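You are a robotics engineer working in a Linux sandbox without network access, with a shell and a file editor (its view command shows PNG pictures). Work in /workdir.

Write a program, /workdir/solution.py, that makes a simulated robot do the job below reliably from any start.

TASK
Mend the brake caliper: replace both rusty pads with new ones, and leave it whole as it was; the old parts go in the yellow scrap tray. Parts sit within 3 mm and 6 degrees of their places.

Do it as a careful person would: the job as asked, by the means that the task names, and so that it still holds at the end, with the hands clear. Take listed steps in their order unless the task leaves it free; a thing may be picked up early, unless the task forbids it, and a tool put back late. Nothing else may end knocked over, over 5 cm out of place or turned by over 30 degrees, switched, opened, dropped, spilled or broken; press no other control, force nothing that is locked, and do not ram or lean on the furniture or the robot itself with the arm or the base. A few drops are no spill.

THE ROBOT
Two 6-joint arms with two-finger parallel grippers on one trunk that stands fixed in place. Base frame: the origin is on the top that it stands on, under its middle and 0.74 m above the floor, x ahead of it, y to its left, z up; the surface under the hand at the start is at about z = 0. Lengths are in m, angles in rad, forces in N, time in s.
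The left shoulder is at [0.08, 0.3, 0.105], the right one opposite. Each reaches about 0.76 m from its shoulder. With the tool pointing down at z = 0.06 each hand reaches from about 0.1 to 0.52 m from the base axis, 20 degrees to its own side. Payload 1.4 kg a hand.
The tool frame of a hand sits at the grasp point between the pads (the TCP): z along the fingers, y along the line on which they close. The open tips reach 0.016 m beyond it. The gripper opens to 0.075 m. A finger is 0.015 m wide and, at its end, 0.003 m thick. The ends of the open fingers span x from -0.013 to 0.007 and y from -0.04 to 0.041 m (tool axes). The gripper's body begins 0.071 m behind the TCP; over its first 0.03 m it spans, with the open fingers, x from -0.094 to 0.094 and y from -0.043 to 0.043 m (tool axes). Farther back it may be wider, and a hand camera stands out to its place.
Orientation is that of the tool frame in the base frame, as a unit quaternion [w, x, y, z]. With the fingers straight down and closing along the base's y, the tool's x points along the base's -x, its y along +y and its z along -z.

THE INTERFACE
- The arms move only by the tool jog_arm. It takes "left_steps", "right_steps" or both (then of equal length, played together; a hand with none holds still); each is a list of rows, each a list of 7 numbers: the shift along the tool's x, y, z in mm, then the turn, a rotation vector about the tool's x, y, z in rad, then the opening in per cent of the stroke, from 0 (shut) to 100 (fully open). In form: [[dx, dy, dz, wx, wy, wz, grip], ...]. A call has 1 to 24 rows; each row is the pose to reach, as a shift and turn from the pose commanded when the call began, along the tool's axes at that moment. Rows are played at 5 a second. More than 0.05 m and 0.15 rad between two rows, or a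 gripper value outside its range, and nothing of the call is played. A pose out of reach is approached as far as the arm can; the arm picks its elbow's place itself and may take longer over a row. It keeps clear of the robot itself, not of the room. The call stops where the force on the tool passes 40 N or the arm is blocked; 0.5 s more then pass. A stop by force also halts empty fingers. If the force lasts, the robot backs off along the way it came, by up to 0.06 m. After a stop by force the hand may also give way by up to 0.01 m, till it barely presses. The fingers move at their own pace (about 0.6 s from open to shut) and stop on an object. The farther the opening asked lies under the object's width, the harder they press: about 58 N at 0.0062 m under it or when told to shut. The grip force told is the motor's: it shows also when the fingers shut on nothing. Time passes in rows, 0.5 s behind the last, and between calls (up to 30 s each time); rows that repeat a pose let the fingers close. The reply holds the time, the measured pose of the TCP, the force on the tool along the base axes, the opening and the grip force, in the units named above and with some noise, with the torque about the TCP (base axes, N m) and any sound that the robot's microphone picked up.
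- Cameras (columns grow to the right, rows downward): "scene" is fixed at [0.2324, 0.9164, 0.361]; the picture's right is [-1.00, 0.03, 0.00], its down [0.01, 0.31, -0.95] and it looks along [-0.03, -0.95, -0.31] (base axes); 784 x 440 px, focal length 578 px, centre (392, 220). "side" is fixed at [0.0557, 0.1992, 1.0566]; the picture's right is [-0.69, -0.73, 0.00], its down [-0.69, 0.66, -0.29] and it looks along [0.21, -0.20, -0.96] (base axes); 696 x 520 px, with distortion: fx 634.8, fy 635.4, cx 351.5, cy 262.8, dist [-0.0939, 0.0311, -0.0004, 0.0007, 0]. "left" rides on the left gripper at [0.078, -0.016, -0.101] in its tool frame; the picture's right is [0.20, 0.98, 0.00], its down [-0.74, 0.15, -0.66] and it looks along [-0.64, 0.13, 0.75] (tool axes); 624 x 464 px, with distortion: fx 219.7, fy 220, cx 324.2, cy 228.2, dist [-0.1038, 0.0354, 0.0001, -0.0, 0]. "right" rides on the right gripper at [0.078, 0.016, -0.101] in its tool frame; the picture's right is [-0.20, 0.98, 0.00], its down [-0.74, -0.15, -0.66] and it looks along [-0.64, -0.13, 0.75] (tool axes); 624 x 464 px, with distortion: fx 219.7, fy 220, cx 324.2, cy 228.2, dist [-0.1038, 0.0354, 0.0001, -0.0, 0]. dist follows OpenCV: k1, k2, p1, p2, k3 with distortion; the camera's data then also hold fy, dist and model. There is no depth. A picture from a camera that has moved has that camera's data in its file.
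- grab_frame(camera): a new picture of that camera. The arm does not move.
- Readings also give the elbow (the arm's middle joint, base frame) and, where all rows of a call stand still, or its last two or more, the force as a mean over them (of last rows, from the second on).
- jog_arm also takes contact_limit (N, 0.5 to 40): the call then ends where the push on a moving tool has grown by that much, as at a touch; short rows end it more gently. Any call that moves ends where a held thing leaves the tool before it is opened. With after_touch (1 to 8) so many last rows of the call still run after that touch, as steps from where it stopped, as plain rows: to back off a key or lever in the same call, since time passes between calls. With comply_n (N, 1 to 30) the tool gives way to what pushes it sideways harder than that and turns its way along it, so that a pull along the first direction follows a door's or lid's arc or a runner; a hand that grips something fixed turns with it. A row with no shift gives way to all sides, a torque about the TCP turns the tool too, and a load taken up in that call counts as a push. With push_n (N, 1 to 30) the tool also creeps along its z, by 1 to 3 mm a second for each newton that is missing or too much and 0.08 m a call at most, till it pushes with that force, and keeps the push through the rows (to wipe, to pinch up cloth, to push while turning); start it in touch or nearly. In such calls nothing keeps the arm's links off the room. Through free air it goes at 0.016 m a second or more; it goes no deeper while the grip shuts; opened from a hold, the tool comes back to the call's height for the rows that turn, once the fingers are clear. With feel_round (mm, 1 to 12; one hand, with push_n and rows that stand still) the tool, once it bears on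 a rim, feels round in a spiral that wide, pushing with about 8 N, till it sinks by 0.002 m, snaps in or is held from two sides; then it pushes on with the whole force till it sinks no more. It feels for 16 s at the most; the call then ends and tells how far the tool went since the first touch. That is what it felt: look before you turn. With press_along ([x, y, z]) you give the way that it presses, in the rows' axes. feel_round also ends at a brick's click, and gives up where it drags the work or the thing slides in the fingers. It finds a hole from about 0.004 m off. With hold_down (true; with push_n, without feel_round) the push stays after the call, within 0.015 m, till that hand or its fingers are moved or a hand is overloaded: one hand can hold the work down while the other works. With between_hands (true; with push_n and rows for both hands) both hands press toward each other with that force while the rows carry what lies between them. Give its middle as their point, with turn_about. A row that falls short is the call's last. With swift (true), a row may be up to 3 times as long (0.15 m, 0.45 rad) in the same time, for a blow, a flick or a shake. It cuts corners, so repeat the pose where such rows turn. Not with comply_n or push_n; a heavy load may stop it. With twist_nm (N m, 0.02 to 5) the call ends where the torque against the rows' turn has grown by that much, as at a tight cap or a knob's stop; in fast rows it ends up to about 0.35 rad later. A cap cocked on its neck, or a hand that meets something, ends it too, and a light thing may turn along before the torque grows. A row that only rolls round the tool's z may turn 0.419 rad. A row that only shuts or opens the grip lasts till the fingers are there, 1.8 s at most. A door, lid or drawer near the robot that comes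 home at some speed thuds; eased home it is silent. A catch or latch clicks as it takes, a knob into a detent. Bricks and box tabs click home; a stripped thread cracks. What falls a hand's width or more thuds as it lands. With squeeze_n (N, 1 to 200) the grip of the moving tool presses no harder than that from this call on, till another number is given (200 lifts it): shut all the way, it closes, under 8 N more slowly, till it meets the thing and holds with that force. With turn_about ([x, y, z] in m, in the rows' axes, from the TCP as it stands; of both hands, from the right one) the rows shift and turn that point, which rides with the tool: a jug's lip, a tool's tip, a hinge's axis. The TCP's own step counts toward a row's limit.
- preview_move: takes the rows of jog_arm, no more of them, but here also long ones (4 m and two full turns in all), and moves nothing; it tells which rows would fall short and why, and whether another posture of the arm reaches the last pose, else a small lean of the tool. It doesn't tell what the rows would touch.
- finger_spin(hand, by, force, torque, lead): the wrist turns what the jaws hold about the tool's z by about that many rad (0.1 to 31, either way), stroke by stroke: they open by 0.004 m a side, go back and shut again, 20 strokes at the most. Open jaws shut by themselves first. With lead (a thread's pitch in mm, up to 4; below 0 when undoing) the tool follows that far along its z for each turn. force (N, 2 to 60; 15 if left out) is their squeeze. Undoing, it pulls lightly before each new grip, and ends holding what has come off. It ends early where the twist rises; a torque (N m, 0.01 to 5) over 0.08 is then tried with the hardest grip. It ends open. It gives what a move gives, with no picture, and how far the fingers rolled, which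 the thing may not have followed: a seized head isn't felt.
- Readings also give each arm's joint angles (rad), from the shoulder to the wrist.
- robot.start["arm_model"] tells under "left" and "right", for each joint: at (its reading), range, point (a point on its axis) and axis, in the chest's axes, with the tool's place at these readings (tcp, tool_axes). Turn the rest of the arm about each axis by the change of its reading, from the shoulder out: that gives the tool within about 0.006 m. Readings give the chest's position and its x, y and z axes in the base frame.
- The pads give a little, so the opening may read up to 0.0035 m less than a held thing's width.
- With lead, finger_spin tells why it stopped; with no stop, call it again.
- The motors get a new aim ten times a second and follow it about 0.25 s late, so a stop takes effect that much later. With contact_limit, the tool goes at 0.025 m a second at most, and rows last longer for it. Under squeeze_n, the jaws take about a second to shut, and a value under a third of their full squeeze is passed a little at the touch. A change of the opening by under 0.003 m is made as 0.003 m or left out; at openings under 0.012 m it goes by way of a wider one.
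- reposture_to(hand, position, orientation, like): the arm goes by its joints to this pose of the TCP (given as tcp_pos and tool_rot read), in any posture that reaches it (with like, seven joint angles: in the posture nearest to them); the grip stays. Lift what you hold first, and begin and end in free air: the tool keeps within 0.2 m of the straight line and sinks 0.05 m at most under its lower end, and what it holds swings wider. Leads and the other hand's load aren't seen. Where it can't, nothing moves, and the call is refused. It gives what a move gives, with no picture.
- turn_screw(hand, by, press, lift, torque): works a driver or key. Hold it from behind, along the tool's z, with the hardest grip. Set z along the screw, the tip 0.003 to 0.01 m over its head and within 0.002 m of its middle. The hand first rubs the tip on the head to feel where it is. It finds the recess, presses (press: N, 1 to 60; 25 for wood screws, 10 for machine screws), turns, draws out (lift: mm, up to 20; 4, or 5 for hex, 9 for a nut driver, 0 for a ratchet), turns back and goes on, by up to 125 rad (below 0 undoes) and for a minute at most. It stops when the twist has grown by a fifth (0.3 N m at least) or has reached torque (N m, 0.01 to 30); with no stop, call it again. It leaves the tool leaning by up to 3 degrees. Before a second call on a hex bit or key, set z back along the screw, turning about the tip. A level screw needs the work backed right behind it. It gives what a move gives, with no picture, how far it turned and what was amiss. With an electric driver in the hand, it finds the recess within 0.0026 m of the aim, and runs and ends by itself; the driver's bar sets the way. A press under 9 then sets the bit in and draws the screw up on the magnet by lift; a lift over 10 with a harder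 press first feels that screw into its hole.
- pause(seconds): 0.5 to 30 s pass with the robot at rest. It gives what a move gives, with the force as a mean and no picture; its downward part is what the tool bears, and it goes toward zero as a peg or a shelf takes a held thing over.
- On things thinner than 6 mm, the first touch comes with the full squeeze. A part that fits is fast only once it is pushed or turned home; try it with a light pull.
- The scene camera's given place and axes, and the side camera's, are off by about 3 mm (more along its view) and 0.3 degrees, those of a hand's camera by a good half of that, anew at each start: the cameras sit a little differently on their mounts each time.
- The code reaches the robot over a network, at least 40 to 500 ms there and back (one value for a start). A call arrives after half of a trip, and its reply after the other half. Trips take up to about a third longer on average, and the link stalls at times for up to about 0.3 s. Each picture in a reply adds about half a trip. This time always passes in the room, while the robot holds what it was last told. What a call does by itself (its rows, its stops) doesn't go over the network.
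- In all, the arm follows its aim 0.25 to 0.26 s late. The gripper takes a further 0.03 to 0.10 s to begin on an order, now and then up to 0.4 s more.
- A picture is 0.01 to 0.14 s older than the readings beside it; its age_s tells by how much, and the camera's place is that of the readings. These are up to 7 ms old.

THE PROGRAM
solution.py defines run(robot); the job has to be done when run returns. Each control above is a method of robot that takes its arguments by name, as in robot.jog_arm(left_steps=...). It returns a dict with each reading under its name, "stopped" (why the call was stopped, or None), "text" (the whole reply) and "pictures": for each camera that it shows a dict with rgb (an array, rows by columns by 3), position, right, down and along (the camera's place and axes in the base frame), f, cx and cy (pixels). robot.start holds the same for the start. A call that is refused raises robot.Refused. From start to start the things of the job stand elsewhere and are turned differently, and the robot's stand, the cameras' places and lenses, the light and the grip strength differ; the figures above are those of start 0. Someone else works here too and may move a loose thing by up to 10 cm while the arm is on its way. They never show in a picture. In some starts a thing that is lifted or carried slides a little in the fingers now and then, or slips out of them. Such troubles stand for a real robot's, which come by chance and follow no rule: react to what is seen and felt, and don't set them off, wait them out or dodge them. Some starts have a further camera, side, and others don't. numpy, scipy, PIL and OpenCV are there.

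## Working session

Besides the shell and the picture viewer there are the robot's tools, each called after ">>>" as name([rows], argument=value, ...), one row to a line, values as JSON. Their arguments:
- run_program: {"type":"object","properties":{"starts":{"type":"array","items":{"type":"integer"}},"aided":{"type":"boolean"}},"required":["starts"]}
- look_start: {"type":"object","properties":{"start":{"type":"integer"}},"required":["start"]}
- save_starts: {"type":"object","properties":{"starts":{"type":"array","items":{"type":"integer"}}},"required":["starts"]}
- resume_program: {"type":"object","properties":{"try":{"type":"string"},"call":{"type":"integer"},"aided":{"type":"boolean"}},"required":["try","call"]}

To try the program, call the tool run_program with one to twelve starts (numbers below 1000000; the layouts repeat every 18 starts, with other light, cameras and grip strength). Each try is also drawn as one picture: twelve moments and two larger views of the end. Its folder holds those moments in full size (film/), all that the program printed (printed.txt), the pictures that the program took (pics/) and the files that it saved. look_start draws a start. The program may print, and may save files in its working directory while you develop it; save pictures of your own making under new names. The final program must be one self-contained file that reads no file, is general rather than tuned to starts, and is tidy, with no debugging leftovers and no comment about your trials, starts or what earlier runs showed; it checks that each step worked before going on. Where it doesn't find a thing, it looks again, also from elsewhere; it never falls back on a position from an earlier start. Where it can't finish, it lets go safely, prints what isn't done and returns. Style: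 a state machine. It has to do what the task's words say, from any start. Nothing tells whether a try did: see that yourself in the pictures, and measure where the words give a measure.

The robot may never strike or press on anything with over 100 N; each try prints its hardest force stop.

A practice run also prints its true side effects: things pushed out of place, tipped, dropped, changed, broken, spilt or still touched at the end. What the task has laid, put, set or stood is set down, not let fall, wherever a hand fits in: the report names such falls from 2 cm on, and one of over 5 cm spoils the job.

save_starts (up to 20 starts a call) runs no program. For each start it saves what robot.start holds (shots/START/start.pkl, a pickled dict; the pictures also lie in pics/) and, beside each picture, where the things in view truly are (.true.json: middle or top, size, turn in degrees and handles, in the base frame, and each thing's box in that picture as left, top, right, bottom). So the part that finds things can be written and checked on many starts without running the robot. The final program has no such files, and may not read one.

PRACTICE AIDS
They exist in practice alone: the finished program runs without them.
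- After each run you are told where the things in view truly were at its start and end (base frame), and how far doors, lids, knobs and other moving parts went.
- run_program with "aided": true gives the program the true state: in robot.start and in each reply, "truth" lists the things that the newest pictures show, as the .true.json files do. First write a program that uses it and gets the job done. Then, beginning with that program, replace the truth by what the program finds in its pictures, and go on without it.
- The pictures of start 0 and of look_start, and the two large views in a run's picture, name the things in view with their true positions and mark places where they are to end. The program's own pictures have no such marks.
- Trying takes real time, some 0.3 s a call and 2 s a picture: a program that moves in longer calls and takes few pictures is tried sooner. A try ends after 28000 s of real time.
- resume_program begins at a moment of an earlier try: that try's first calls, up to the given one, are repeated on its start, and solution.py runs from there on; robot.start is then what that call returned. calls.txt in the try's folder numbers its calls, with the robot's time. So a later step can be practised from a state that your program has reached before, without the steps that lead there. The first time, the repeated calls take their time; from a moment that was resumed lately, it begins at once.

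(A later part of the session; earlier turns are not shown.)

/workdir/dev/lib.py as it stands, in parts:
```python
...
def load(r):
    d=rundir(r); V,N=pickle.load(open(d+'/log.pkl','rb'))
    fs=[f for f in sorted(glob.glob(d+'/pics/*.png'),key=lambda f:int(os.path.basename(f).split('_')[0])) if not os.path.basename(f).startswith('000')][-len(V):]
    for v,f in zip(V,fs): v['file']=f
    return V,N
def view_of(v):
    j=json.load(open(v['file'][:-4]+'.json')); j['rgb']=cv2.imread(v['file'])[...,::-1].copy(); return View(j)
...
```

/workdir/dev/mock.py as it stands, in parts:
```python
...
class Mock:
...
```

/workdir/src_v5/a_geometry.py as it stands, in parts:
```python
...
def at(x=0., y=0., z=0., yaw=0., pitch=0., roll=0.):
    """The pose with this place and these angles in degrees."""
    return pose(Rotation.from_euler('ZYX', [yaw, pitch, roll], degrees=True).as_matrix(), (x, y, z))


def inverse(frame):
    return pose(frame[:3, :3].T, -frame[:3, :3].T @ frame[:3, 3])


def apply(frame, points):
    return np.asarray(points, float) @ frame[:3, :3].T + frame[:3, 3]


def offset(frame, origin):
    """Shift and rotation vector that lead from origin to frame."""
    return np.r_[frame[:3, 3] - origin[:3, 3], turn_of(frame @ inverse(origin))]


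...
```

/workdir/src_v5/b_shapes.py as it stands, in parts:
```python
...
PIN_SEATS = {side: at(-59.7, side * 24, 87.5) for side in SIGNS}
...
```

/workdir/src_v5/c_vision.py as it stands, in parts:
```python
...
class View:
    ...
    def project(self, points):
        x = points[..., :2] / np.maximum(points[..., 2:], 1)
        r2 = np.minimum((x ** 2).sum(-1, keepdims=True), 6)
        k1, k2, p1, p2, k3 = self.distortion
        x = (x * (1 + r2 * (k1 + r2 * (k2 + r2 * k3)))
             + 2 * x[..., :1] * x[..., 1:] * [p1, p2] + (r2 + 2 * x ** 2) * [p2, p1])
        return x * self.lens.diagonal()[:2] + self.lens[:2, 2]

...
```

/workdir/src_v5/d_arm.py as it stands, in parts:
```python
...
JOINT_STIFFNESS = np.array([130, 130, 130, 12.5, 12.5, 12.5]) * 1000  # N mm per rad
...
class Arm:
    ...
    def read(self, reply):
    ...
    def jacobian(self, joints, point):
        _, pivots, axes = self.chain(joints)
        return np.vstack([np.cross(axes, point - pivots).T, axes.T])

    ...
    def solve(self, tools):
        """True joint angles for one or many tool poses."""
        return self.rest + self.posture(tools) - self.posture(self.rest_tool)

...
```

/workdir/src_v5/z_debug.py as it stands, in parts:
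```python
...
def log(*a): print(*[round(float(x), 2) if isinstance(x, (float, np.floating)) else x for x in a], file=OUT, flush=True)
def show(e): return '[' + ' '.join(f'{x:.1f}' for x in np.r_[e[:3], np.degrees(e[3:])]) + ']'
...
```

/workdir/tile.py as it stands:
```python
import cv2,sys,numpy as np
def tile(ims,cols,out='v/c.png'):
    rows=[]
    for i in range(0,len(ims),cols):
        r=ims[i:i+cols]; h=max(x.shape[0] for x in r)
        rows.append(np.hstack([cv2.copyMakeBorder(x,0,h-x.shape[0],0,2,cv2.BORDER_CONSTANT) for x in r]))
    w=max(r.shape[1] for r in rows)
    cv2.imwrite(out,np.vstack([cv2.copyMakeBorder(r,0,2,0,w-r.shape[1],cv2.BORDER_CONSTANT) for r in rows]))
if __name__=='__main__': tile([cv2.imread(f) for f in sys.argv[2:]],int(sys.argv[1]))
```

View /workdir/runs/028_start117/film.png

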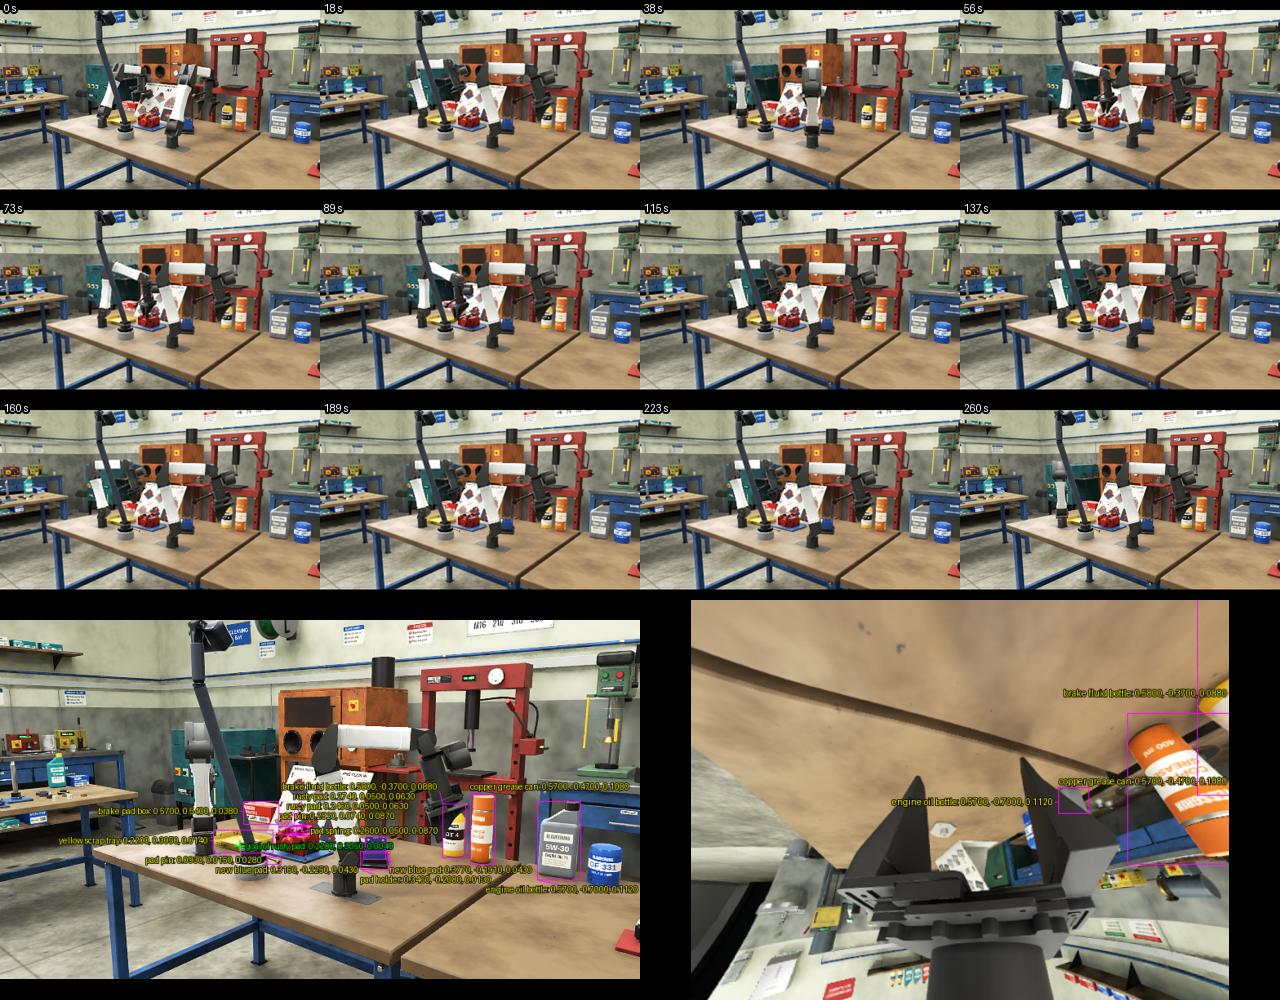

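```bash
cd /workdir && python - <<'E'
import glob,re
for d in sorted(glob.glob('runs/02[68]_*')):
    L=open(d+'/out.txt').read().split('\n'); 
    for i,l in enumerate(L):
        if l.startswith('== park_pin'):
            s=[]
            for m in L[i+1:]:
                if m.startswith('drawn'): s.append('=> '+m.split()[1]); break
                g=re.match(r'  slide (-?\d+) F([\d.]+) \[(\S+) (\S+) (\S+) .*?\] \[(\S+), .*?\] (\w*)',m)
                if g: s.append(f"{float(g[1])-float(g[3]):.0f}/{float(g[2]):.0f}"+('!'+g[7] if g[7] else ''))
            print(d[-3:],' '.join(s))
E
```

```text
100 2/0 3/1 4/2 4/4 5/5 7/7 10/8 12/9 17/9 20/10 26/10 31/10 35/10 40/10 46/10 61/10!pop 68/0 71/0 => 71.46
100 1/0 2/1 2/3 3/4 4/5 5/7 8/8 12/9 16/9 21/10 26/10 31/10 36/10 42/9 59/9!pop 66/0 72/0 => 74.18
101 1/0 1/1 3/2 4/4 5/5 5/6 6/8 6/9 7/10 10/12 14/12 17/13 24/13 27/13 32/13 37/13 43/13 63/13!pop 69/0 70/0 => 70.98
101 0/0 1/1 2/2 3/4 6/5 9/6 12/6 16/7 20/7 25/8 30/7 35/7 40/8 57/7!pop 64/0 73/0 => 74.0
102 1/0 2/1 3/2 3/4 4/5 6/7 8/8 11/8 17/9 20/9 26/9 31/9 36/9 40/9 46/10 68/9!pop 75/0 => 77.02
102 1/0 2/1 3/3 3/4 4/5 5/7 7/8 9/9 12/10 15/10 20/11 24/11 27/12 32/12 36/12 40/12 45/13 64/13!pop 72/0 => 73.4
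103 1/0 2/1 2/2 3/4 3/5 4/6 6/7 9/8 14/9 17/9 21/9 27/9 30/10 35/10 40/10 44/10 60/10!pop 68/0 71/0 => 71.56
103 2/0 2/1 2/2 4/4 4/5 7/6 9/6 10/8 13/8 17/9 20/9 24/10 29/10 33/10 38/10 43/10 60/10!pop 68/0 71/0 => 72.44
104 0/0 1/1 2/2 3/4 3/5 4/6 6/7 10/8 12/9 15/9 18/10 22/10 27/11 30/11 35/11 40/11 45/11 64/11!pop 72/0 => 73.2
104 2/0 3/1 4/2 6/4 6/5 6/6 8/7 9/8 11/9 14/10 18/11 22/11 27/11 33/11 37/11 42/11 53/11 57/0!pop 61/0 67/0 70/0 => 68.19
105 -0/0 0/1 1/2 1/4 2/5 4/6 4/7 6/8 6/9 9/10 11/11 15/12 22/12 26/12 32/12 36/12 40/12 50/12 59/0!pop 64/0 70/0 70/0 => 71.62
105 0/0 0/1 1/2 2/4 2/5 3/6 4/7 3/8 5/9 7/10 8/11 10/12 13/13 18/13 22/13 26/14 29/14 33/14 40/14 49/14 58/0!pop 64/0 67/0 70/0 => 69.84
106 2/0 3/1 4/2 4/4 4/5 6/6 5/7 6/9 6/10 7/11 9/12 12/13 15/14 20/14 23/15 27/15 32/15 36/15 40/16 45/16 61/16!pop 71/0 => 72.24
106 1/0 0/1 1/2 2/4 3/4 4/6 6/7 9/8 10/8 14/9 18/10 22/10 26/10 30/10 34/11 39/11 45/11 60/11!pop 67/0 71/0 => 72.45
107 1/0 2/1 3/2 4/3 5/5 7/6 9/7 14/8 18/8 21/8 27/8 31/8 36/8 42/9 45/8 62/9!pop 69/0 72/0 => 71.65
107 3/0 4/1 5/2 6/4 7/5 7/6 9/8 13/8 16/9 19/10 24/10 29/10 33/10 38/10 43/10 49/10 69/10!pop => 71.51
108 1/0 2/1 2/2 3/4 4/5 5/7 6/8 6/9 9/11 14/11 17/12 22/12 26/12 30/13 35/12 40/13 45/13 65/13!pop 75/0 => 76.29
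108 0/0 2/1 3/3 3/4 4/6 6/7 8/8 12/9 15/9 19/10 24/10 28/10 31/10 36/11 39/11 44/12 61/12!pop 68/0 71/0 => 72.07
109 1/0 1/1 2/2 3/4 3/5 3/6 4/7 5/8 8/10 10/10 14/11 18/11 22/12 27/12 31/12 36/12 40/12 58/12!pop 68/0 72/0 => 74.35
109 0/0 1/1 2/2 2/3 3/4 4/6 4/7 4/8 5/9 6/10 8/11 11/12 13/13 18/13 22/14 27/14 31/14 37/14 39/14 44/15 53/14 62/0!pop 68/0 70/0 => 71.94
110 2/0 3/1 4/2 5/3 6/4 6/5 7/6 8/8 10/9 13/9 16/10 21/10 26/10 31/10 36/10 41/10 46/10 69/11!pop 74/0 => 75.97
110 1/0 2/1 3/2 3/3 4/5 5/6 5/7 7/8 10/9 14/9 18/10 21/10 26/10 31/10 37/11 42/10 52/10 59/0!pop 64/0 70/0 => 70.25
111 1/0 2/1 3/2 4/4 5/5 5/6 8/7 11/8 15/9 19/9 24/9 27/9 32/10 37/10 42/10 47/10 80/10!pop => 81.15
111 1/0 2/1 3/2 4/4 4/5 4/6 6/8 7/9 11/10 15/10 19/11 24/11 29/11 34/11 38/11 43/11 61/11!pop 71/0 => 68.55
112 2/0 4/1 5/3 5/4 6/6 6/7 7/9 10/10 13/11 16/12 20/12 26/13 30/13 35/13 40/13 44/13 63/13!pop 73/0 => 75.02
112 2/0 2/2 3/3 4/5 5/6 8/8 10/8 14/9 18/10 24/10 28/10 33/10 38/10 42/10 62/10!pop 70/0 => 71.29
113 2/0 3/1 4/2 4/4 5/5 5/6 6/7 6/8 8/10 10/11 13/11 16/12 20/13 23/13 29/13 33/13 38/13 43/13 61/13!pop 70/0 => 71.9
113 1/0 2/1 3/2 3/3 4/4 6/6 7/6 8/7 10/8 12/9 16/10 20/10 24/11 27/11 32/11 36/11 40/12 44/12 58/12!pop 66/0 70/0 => 70.82
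114 0/0 1/1 2/2 3/4 4/5 7/6 10/6 14/7 18/7 21/8 26/8 29/8 35/9 40/8 49/9 62/7!pop 70/0 70/0 => 71.06
114 1/0 2/1 2/2 2/4 4/5 4/6 6/7 8/8 10/9 13/10 17/10 20/11 23/11 27/12 31/12 37/12 43/12 51/12 65/11!pop 74/0 => 77.61
115 1/0 1/1 2/2 3/4 3/5 4/6 5/7 6/9 8/10 11/11 15/11 18/12 22/12 26/12 31/12 36/12 41/12 48/13 62/12!pop 70/0 => 73.55
115 1/0 1/1 2/2 3/3 3/5 3/6 4/7 5/8 8/9 9/10 11/11 15/12 19/12 23/12 26/13 30/13 35/13 40/13 45/13 60/13!pop 70/0 => 71.88
116 1/0 2/1 3/3 3/4 4/6 5/7 7/8 9/10 12/10 15/11 19/12 23/12 28/12 32/13 38/13 43/12 60/12!pop 69/0 72/0 => 72.67
116 1/0 2/1 3/3 3/4 3/6 4/7 4/9 6/10 9/11 13/12 18/12 21/13 26/13 31/13 36/13 41/13 49/13 66/12!pop 73/0 => 75.38
117 1/0 2/1 2/2 3/4 4/5 4/6 5/7 5/8 6/10 7/11 9/12 12/13 15/13 20/14 24/14 30/14 35/14 40/14 45/14 87/14!pop => 83.97
118 2/0 2/2 3/3 4/4 4/6 5/7 6/9 9/10 12/11 16/11 21/12 25/12 30/12 34/12 39/12 45/12 63/12!pop 71/0 => 73.01
118 1/0 2/1 3/3 3/4 4/6 5/7 8/8 10/9 13/10 17/11 22/11 28/11 31/11 38/11 42/11 51/11 64/10!pop 72/0 => 73.97
```

```bash
cd /workdir && python - <<'E'
exec(open('/workdir/dev/lib.py').read())
V,N=load('028_start117'); ims=[]
for k,a,b in ((10,14,15),(11,16,17),(12,19,18)):
    view=view_of(V[k]); im=cv2.imread(V[k]['file'])
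    p=view.project(apply(N[b]['pose'],(-42,-24,87.5))).astype(int); box=np.array([p[0]-60,p[1]-70,p[0]+60,p[1]+50])
    ims.append(cv2.resize(im[box[1]:box[3],box[0]:box[2]],None,fx=5,fy=5,interpolation=cv2.INTER_CUBIC))
    e=inverse(N[b]['pose']@PIN_SEATS[-1])@N[a]['pose']; print(k,e[:3,3],apply(e,(103,0,0)),show(offset(e,np.eye(4))))
tile(ims,3)
E
```

```text
10 [-83.85   0.16  -0.01] [19.13  1.12  1.54] [-83.9 0.2 -0.0 -0.1 -0.9 0.5]
11 [-69.51  -0.57   0.46] [33.49  0.29  1.1 ] [-69.5 -0.6 0.5 -0.2 -0.4 0.5]
12 [-69.53   0.65  -4.99] [33.33 -0.    0.34] [-69.5 0.7 -5.0 0.0 -3.0 -0.4]
```

View /workdir/v/c.png

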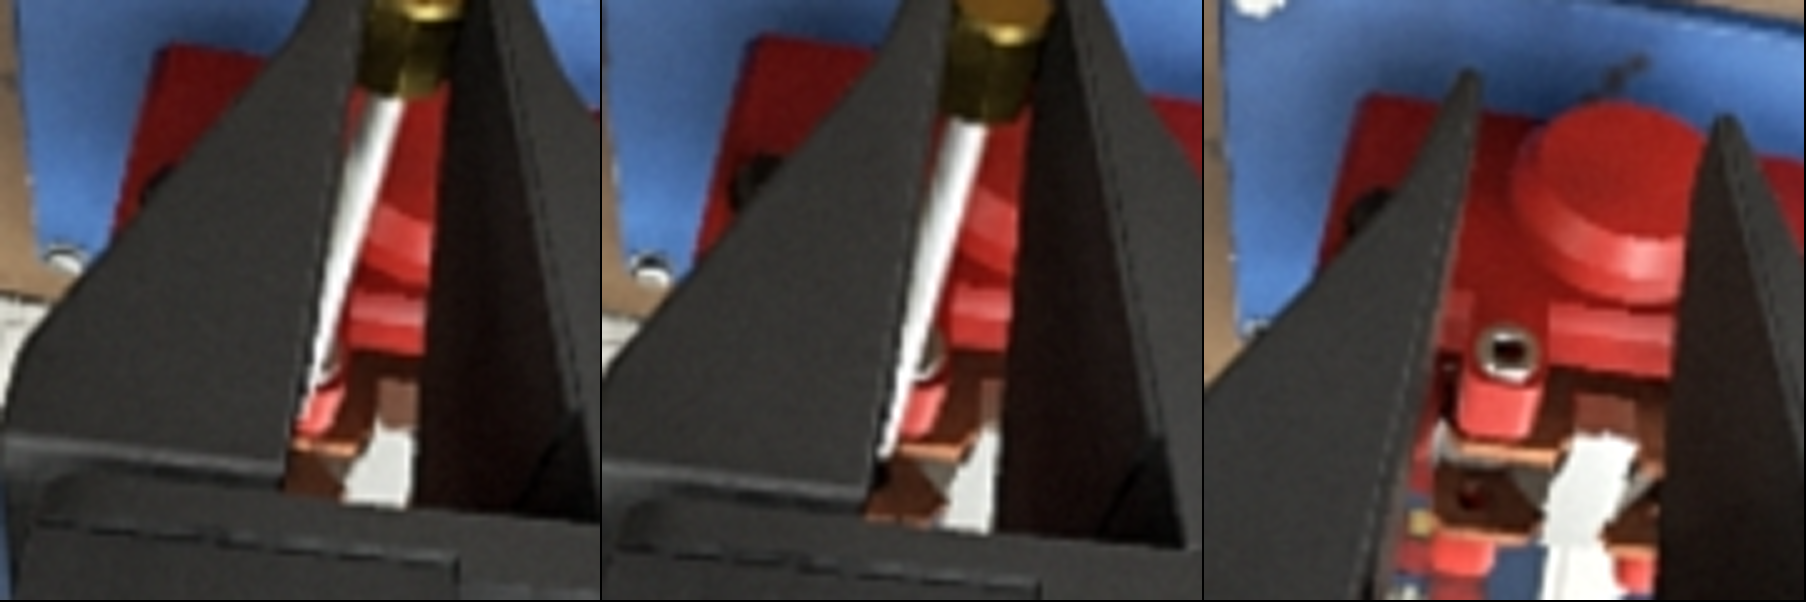

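```bash
cd /workdir && cat > dev/pops.py <<'E'
exec(open('/workdir/dev/mock.py').read())
import re
m=Mock(0); a=m.arms['left']
for d in sorted(sum((glob.glob(p) for p in sys.argv[1:]),[])):
    if not os.path.exists(d+'/log.pkl'): continue
    V,N=pickle.load(open(d+'/log.pkl','rb')); L=open(d+'/out.txt').read().split('\n')
    for i,l in enumerate(L):
        if l.startswith('== park_pin') and L[i-1].startswith('grasp'):
            k=int(L[i-2].split()[0][1:]); T=at(x=-46)@V[k]['camera']@inverse(V[k]['mount']); tilt=np.degrees(np.arcsin(T[0,2]))
            J=a.jacobian(a.solve(T),T[:3,3]); C=J@np.diag(1/JOINT_STIFFNESS)@J.T
            def ceff(c,soft): return C[0,0]-C[0,c]@np.linalg.solve(C[np.ix_(c,c)]+np.diag(soft),C[c,0])
            R=[]
            for q in L[i+1:]:
                if q.startswith('drawn'): break
                g=re.match(r'  slide (-?\d+) F([\d.]+) \[(\S+) (\S+) (\S+) (\S+) (\S+) (\S+)\] \[(\S+), .*?\] (\w*)',q)
                if g: R.append((float(g[1])-float(g[3]),float(g[2]),g[10],g[4],g[5],g[7],g[8]))
            p=next((j for j,r in enumerate(R) if r[2]),None)
            if p is None: continue
            F=max(r[1] for r in R)
            print(d[5:],T[:2,3].round(),'tilt %.0f give %.1f ceff %.2f %.2f %.2f F %.0f'%(tilt,C[0,0],ceff([1,2],[.01,.01]),ceff([2],[.01]),ceff([1,2,5],[.01,.01,1e-6]),F),'%.0f -> %.0f'%(R[p-1][0],R[p][0]),'per N %.1f'%((R[p][0]-48)/F),R[p][3:])
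E
python dev/pops.py 'runs/02[0568]_*' 'runs/018*' | sort -k12,12n | cut -c1-160
```

```text
018_start10 [159.  75.] tilt 30 give 2.7 ceff 2.17 2.17 2.02 F 10 45 -> 60 per N 1.1 ('2.8', '-2.9', '2.5', '-1.0')
018_start10 [161. 121.] tilt 30 give 2.7 ceff 1.97 1.97 1.83 F 9 51 -> 72 per N 2.7 ('3.9', '-3.9', '4.7', '-1.2')
018_start11 [201.  26.] tilt 30 give 3.0 ceff 2.45 2.45 2.21 F 9 44 -> 64 per N 1.7 ('1.9', '-3.1', '3.9', '-1.4')
018_start11 [202.  74.] tilt 30 give 2.9 ceff 2.21 2.21 2.00 F 13 53 -> 54 per N 0.5 ('-1.8', '-1.0', '-0.8', '0.3')
018_start12 [200.  78.] tilt 30 give 2.9 ceff 2.21 2.21 2.01 F 12 45 -> 64 per N 1.4 ('1.0', '-4.0', '3.4', '-1.3')
018_start12 [201.  28.] tilt 30 give 3.0 ceff 2.46 2.46 2.25 F 13 45 -> 65 per N 1.3 ('2.1', '-2.8', '3.8', '-1.8')
018_start13 [257. 128.] tilt 30 give 3.5 ceff 2.14 2.15 1.94 F 12 44 -> 61 per N 1.1 ('2.7', '-4.0', '2.6', '-0.9')
018_start13 [259.  81.] tilt 30 give 3.4 ceff 2.33 2.34 2.09 F 11 52 -> 67 per N 1.7 ('1.8', '-4.0', '2.2', '-1.1')
018_start2 [248. -81.] tilt 30 give 3.6 ceff 3.16 3.17 2.79 F 8 53 -> 58 per N 1.2 ('-0.4', '-0.7', '0.2', '-0.4')
018_start2 [250. -33.] tilt 30 give 3.4 ceff 2.89 2.89 2.55 F 8 42 -> 59 per N 1.5 ('1.2', '-2.2', '1.9', '-1.2')
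018_start6 [249.  77.] tilt 30 give 3.3 ceff 2.31 2.32 2.07 F 11 45 -> 63 per N 1.4 ('1.1', '-3.6', '2.3', '-1.3')
018_start6 [250. 125.] tilt 30 give 3.4 ceff 2.10 2.11 1.90 F 13 45 -> 60 per N 1.0 ('-0.2', '-4.3', '2.2', '-1.2')
018_start7 [240. 124.] tilt 30 give 3.3 ceff 2.09 2.10 1.89 F 12 44 -> 60 per N 1.0 ('0.3', '-4.4', '2.2', '-1.3')
018_start7 [240. 173.] tilt 30 give 3.6 ceff 1.95 1.96 1.80 F 13 50 -> 63 per N 1.1 ('-1.0', '-5.6', '2.4', '-0.9')
020_start10 [167.  81.] tilt 30 give 2.7 ceff 2.15 2.15 2.00 F 11 48 -> 67 per N 1.7 ('2.5', '-3.1', '3.7', '-0.9')
020_start10 [168. 129.] tilt 30 give 2.7 ceff 1.95 1.95 1.82 F 9 49 -> 54 per N 0.6 ('-1.0', '0.7', '0.1', '0.2')
020_start14 [247.  78.] tilt 30 give 3.3 ceff 2.28 2.29 2.04 F 10 43 -> 59 per N 1.1 ('0.9', '-4.1', '2.5', '-1.2')
020_start14 [248.  30.] tilt 30 give 3.3 ceff 2.55 2.56 2.28 F 9 45 -> 62 per N 1.5 ('0.3', '-3.7', '2.0', '-1.3')
020_start15 [247. 131.] tilt 30 give 3.4 ceff 2.10 2.11 1.90 F 11 53 -> 61 per N 1.2 ('-0.5', '-1.1', '0.9', '0.1')
020_start15 [247. 179.] tilt 30 give 3.7 ceff 1.94 1.95 1.80 F 12 45 -> 61 per N 1.1 ('0.9', '-4.1', '2.7', '-0.8')
020_start16 [245. 124.] tilt 30 give 3.4 ceff 2.10 2.11 1.90 F 11 46 -> 60 per N 1.1 ('-0.5', '-3.7', '2.0', '-1.5')
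020_start16 [245. 171.] tilt 30 give 3.6 ceff 1.95 1.96 1.80 F 13 46 -> 60 per N 0.9 ('-0.4', '-4.2', '1.9', '-1.2')
020_start17 [199. -27.] tilt 30 give 3.2 ceff 2.77 2.77 2.52 F 13 45 -> 69 per N 1.7 ('1.4', '-3.5', '3.5', '-2.0')
020_start17 [201.  21.] tilt 30 give 3.0 ceff 2.50 2.50 2.27 F 11 54 -> 59 per N 1.0 ('-0.4', '-1.6', '0.4', '-0.2')
025_start14 [247.  30.] tilt 30 give 3.3 ceff 2.54 2.55 2.27 F 9 46 -> 64 per N 1.8 ('0.3', '-3.7', '2.6', '-1.4')
025_start14 [247.  78.] tilt 30 give 3.3 ceff 2.29 2.30 2.05 F 10 45 -> 61 per N 1.3 ('0.7', '-4.5', '2.4', '-1.5')
025_start17 [200. -27.] tilt 30 give 3.2 ceff 2.78 2.78 2.53 F 13 44 -> 68 per N 1.6 ('0.9', '-3.4', '2.7', '-2.0')
025_start17 [201.  20.] tilt 30 give 3.0 ceff 2.51 2.51 2.27 F 11 45 -> 63 per N 1.3 ('0.6', '-3.8', '2.3', '-1.5')
025_start3 [207. -26.] tilt 30 give 3.2 ceff 2.77 2.77 2.51 F 8 45 -> 60 per N 1.6 ('-0.6', '-2.9', '2.1', '-1.3')
025_start3 [207. -74.] tilt 30 give 3.4 ceff 3.08 3.09 2.79 F 8 44 -> 63 per N 2.0 ('0.2', '-1.2', '2.1', '-1.4')
025_start9 [150.  27.] tilt 8 give 3.3 ceff 3.16 3.33 3.09 F 11 42 -> 72 per N 2.2 ('4.5', '0.7', '5.9', '-1.6')
025_start9 [151.  75.] tilt 30 give 2.7 ceff 2.17 2.17 2.05 F 14 44 -> 66 per N 1.3 ('0.5', '-3.9', '4.0', '-1.7')
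026_start100 [161.  74.] tilt 30 give 2.7 ceff 2.17 2.18 2.02 F 10 46 -> 61 per N 1.3 ('2.8', '-2.7', '2.8', '-1.3')
026_start100 [162. 122.] tilt 30 give 2.6 ceff 1.95 1.95 1.81 F 10 42 -> 59 per N 1.1 ('3.9', '-2.7', '2.9', '-1.1')
026_start101 [202.  27.] tilt 30 give 3.0 ceff 2.46 2.46 2.23 F 13 43 -> 63 per N 1.1 ('2.4', '-3.2', '2.4', '-1.8')
026_start101 [203.  74.] tilt 30 give 2.9 ceff 2.20 2.21 2.00 F 8 40 -> 57 per N 1.1 ('1.4', '-2.4', '2.4', '-1.1')
026_start102 [199.  78.] tilt 30 give 2.9 ceff 2.21 2.21 2.02 F 13 45 -> 64 per N 1.2 ('1.3', '-4.2', '3.2', '-1.4')
026_start102 [204.  28.] tilt 30 give 3.0 ceff 2.44 2.44 2.21 F 10 46 -> 68 per N 2.1 ('0.6', '-2.4', '4.0', '-1.6')
026_start103 [254. 125.] tilt 30 give 3.4 ceff 2.12 2.13 1.92 F 10 43 -> 60 per N 1.1 ('3.2', '-4.0', '3.0', '-0.9')
026_start103 [256.  78.] tilt 30 give 3.3 ceff 2.34 2.35 2.10 F 10 44 -> 60 per N 1.2 ('3.3', '-3.2', '2.3', '-1.5')
026_start104 [246.  76.] tilt 30 give 3.3 ceff 2.32 2.33 2.08 F 11 53 -> 57 per N 0.8 ('-0.7', '-1.5', '-0.0', '-0.0')
026_start104 [248.  26.] tilt 30 give 3.3 ceff 2.57 2.57 2.29 F 11 45 -> 64 per N 1.4 ('1.2', '-2.7', '2.5', '-1.7')
026_start105 [247. 180.] tilt 30 give 3.7 ceff 1.95 1.96 1.80 F 14 49 -> 58 per N 0.7 ('0.0', '-1.7', '1.0', '-0.5')
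026_start105 [248. 131.] tilt 30 give 3.4 ceff 2.11 2.12 1.92 F 12 50 -> 59 per N 0.9 ('1.5', '-0.0', '1.4', '-0.6')
026_start106 [247. 178.] tilt 30 give 3.7 ceff 1.97 1.99 1.82 F 11 45 -> 60 per N 1.1 ('0.7', '-3.1', '2.3', '-1.2')
026_start106 [249. 132.] tilt 30 give 3.4 ceff 2.09 2.10 1.89 F 16 45 -> 61 per N 0.8 ('-0.8', '-4.6', '2.2', '-1.5')
026_start107 [200.  22.] tilt 30 give 3.0 ceff 2.49 2.49 2.26 F 10 49 -> 69 per N 2.0 ('1.7', '-3.1', '3.2', '-1.7')
026_start107 [200. -28.] tilt 30 give 3.2 ceff 2.75 2.75 2.49 F 9 45 -> 62 per N 1.5 ('0.5', '-3.2', '2.1', '-1.4')
026_start108 [201.  26.] tilt 30 give 3.0 ceff 2.46 2.46 2.24 F 13 45 -> 65 per N 1.3 ('0.9', '-4.0', '3.5', '-1.4')
026_start108 [202.  74.] tilt 30 give 3.0 ceff 2.22 2.22 2.02 F 12 44 -> 61 per N 1.1 ('1.5', '-4.1', '2.5', '-1.4')
028_start109 [265.  75.] tilt 30 give 3.4 ceff 2.37 2.38 2.12 F 12 40 -> 58 per N 0.8 ('2.2', '-3.6', '2.1', '-1.4')
028_start109 [265. 122.] tilt 30 give 3.5 ceff 2.15 2.16 1.94 F 15 53 -> 62 per N 1.0 ('1.2', '-3.5', '1.8', '-0.5')
028_start110 [247. -77.] tilt 30 give 3.6 ceff 3.14 3.14 2.77 F 11 46 -> 69 per N 2.0 ('1.9', '-3.0', '2.4', '-2.0')
028_start110 [249. -31.] tilt 30 give 3.4 ceff 2.85 2.85 2.52 F 11 52 -> 59 per N 1.0 ('-0.3', '-2.6', '1.1', '-0.0')
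028_start111 [209. -27.] tilt 30 give 3.2 ceff 2.81 2.81 2.54 F 11 43 -> 61 per N 1.2 ('-0.5', '-3.7', '2.0', '-1.4')
028_start111 [210. -77.] tilt 30 give 3.4 ceff 3.09 3.09 2.78 F 10 47 -> 80 per N 3.3 ('1.4', '-4.6', '6.0', '-2.3')
028_start112 [150.  78.] tilt 30 give 2.7 ceff 2.17 2.17 2.04 F 13 44 -> 63 per N 1.1 ('0.4', '-2.7', '3.2', '-1.6')
028_start112 [150. 127.] tilt 30 give 2.6 ceff 1.96 1.96 1.85 F 10 42 -> 62 per N 1.4 ('0.2', '-2.6', '4.0', '-1.3')
028_start113 [263.  73.] tilt 30 give 3.4 ceff 2.39 2.40 2.14 F 13 43 -> 61 per N 1.0 ('3.5', '-4.2', '2.0', '-1.2')
028_start113 [264. 122.] tilt 30 give 3.5 ceff 2.19 2.20 1.99 F 12 44 -> 58 per N 0.8 ('3.1', '-4.5', '1.5', '-0.9')
028_start114 [251. 125.] tilt 30 give 3.4 ceff 2.14 2.15 1.93 F 12 51 -> 65 per N 1.4 ('0.6', '-3.9', '2.0', '-1.3')
028_start114 [252.  76.] tilt 30 give 3.3 ceff 2.32 2.33 2.08 F 9 49 -> 62 per N 1.6 ('0.3', '-3.6', '2.3', '-0.9')
028_start115 [243. 174.] tilt 30 give 3.6 ceff 1.97 1.98 1.82 F 13 45 -> 60 per N 0.9 ('-0.7', '-5.5', '2.0', '-1.2')
028_start115 [244. 126.] tilt 30 give 3.3 ceff 2.09 2.10 1.89 F 13 48 -> 62 per N 1.1 ('-0.6', '-4.7', '2.3', '-1.2')
028_start116 [157.  75.] tilt 30 give 2.7 ceff 2.18 2.18 2.03 F 13 43 -> 60 per N 1.0 ('2.9', '-2.4', '2.7', '-1.3')
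028_start116 [158. 122.] tilt 30 give 2.6 ceff 1.95 1.95 1.82 F 13 49 -> 66 per N 1.4 ('3.9', '-3.0', '3.1', '-1.1')
028_start117 [151.  28.] tilt 8 give 3.3 ceff 3.15 3.33 3.10 F 14 45 -> 87 per N 2.8 ('6.7', '2.9', '9.1', '-1.8')
028_start118 [161.  75.] tilt 30 give 2.7 ceff 2.18 2.18 2.03 F 12 45 -> 63 per N 1.2 ('3.3', '-3.3', '3.0', '-1.1')
028_start118 [161. 124.] tilt 30 give 2.6 ceff 1.94 1.95 1.81 F 11 51 -> 64 per N 1.4 ('2.8', '-2.9', '2.4', '-0.9')
```

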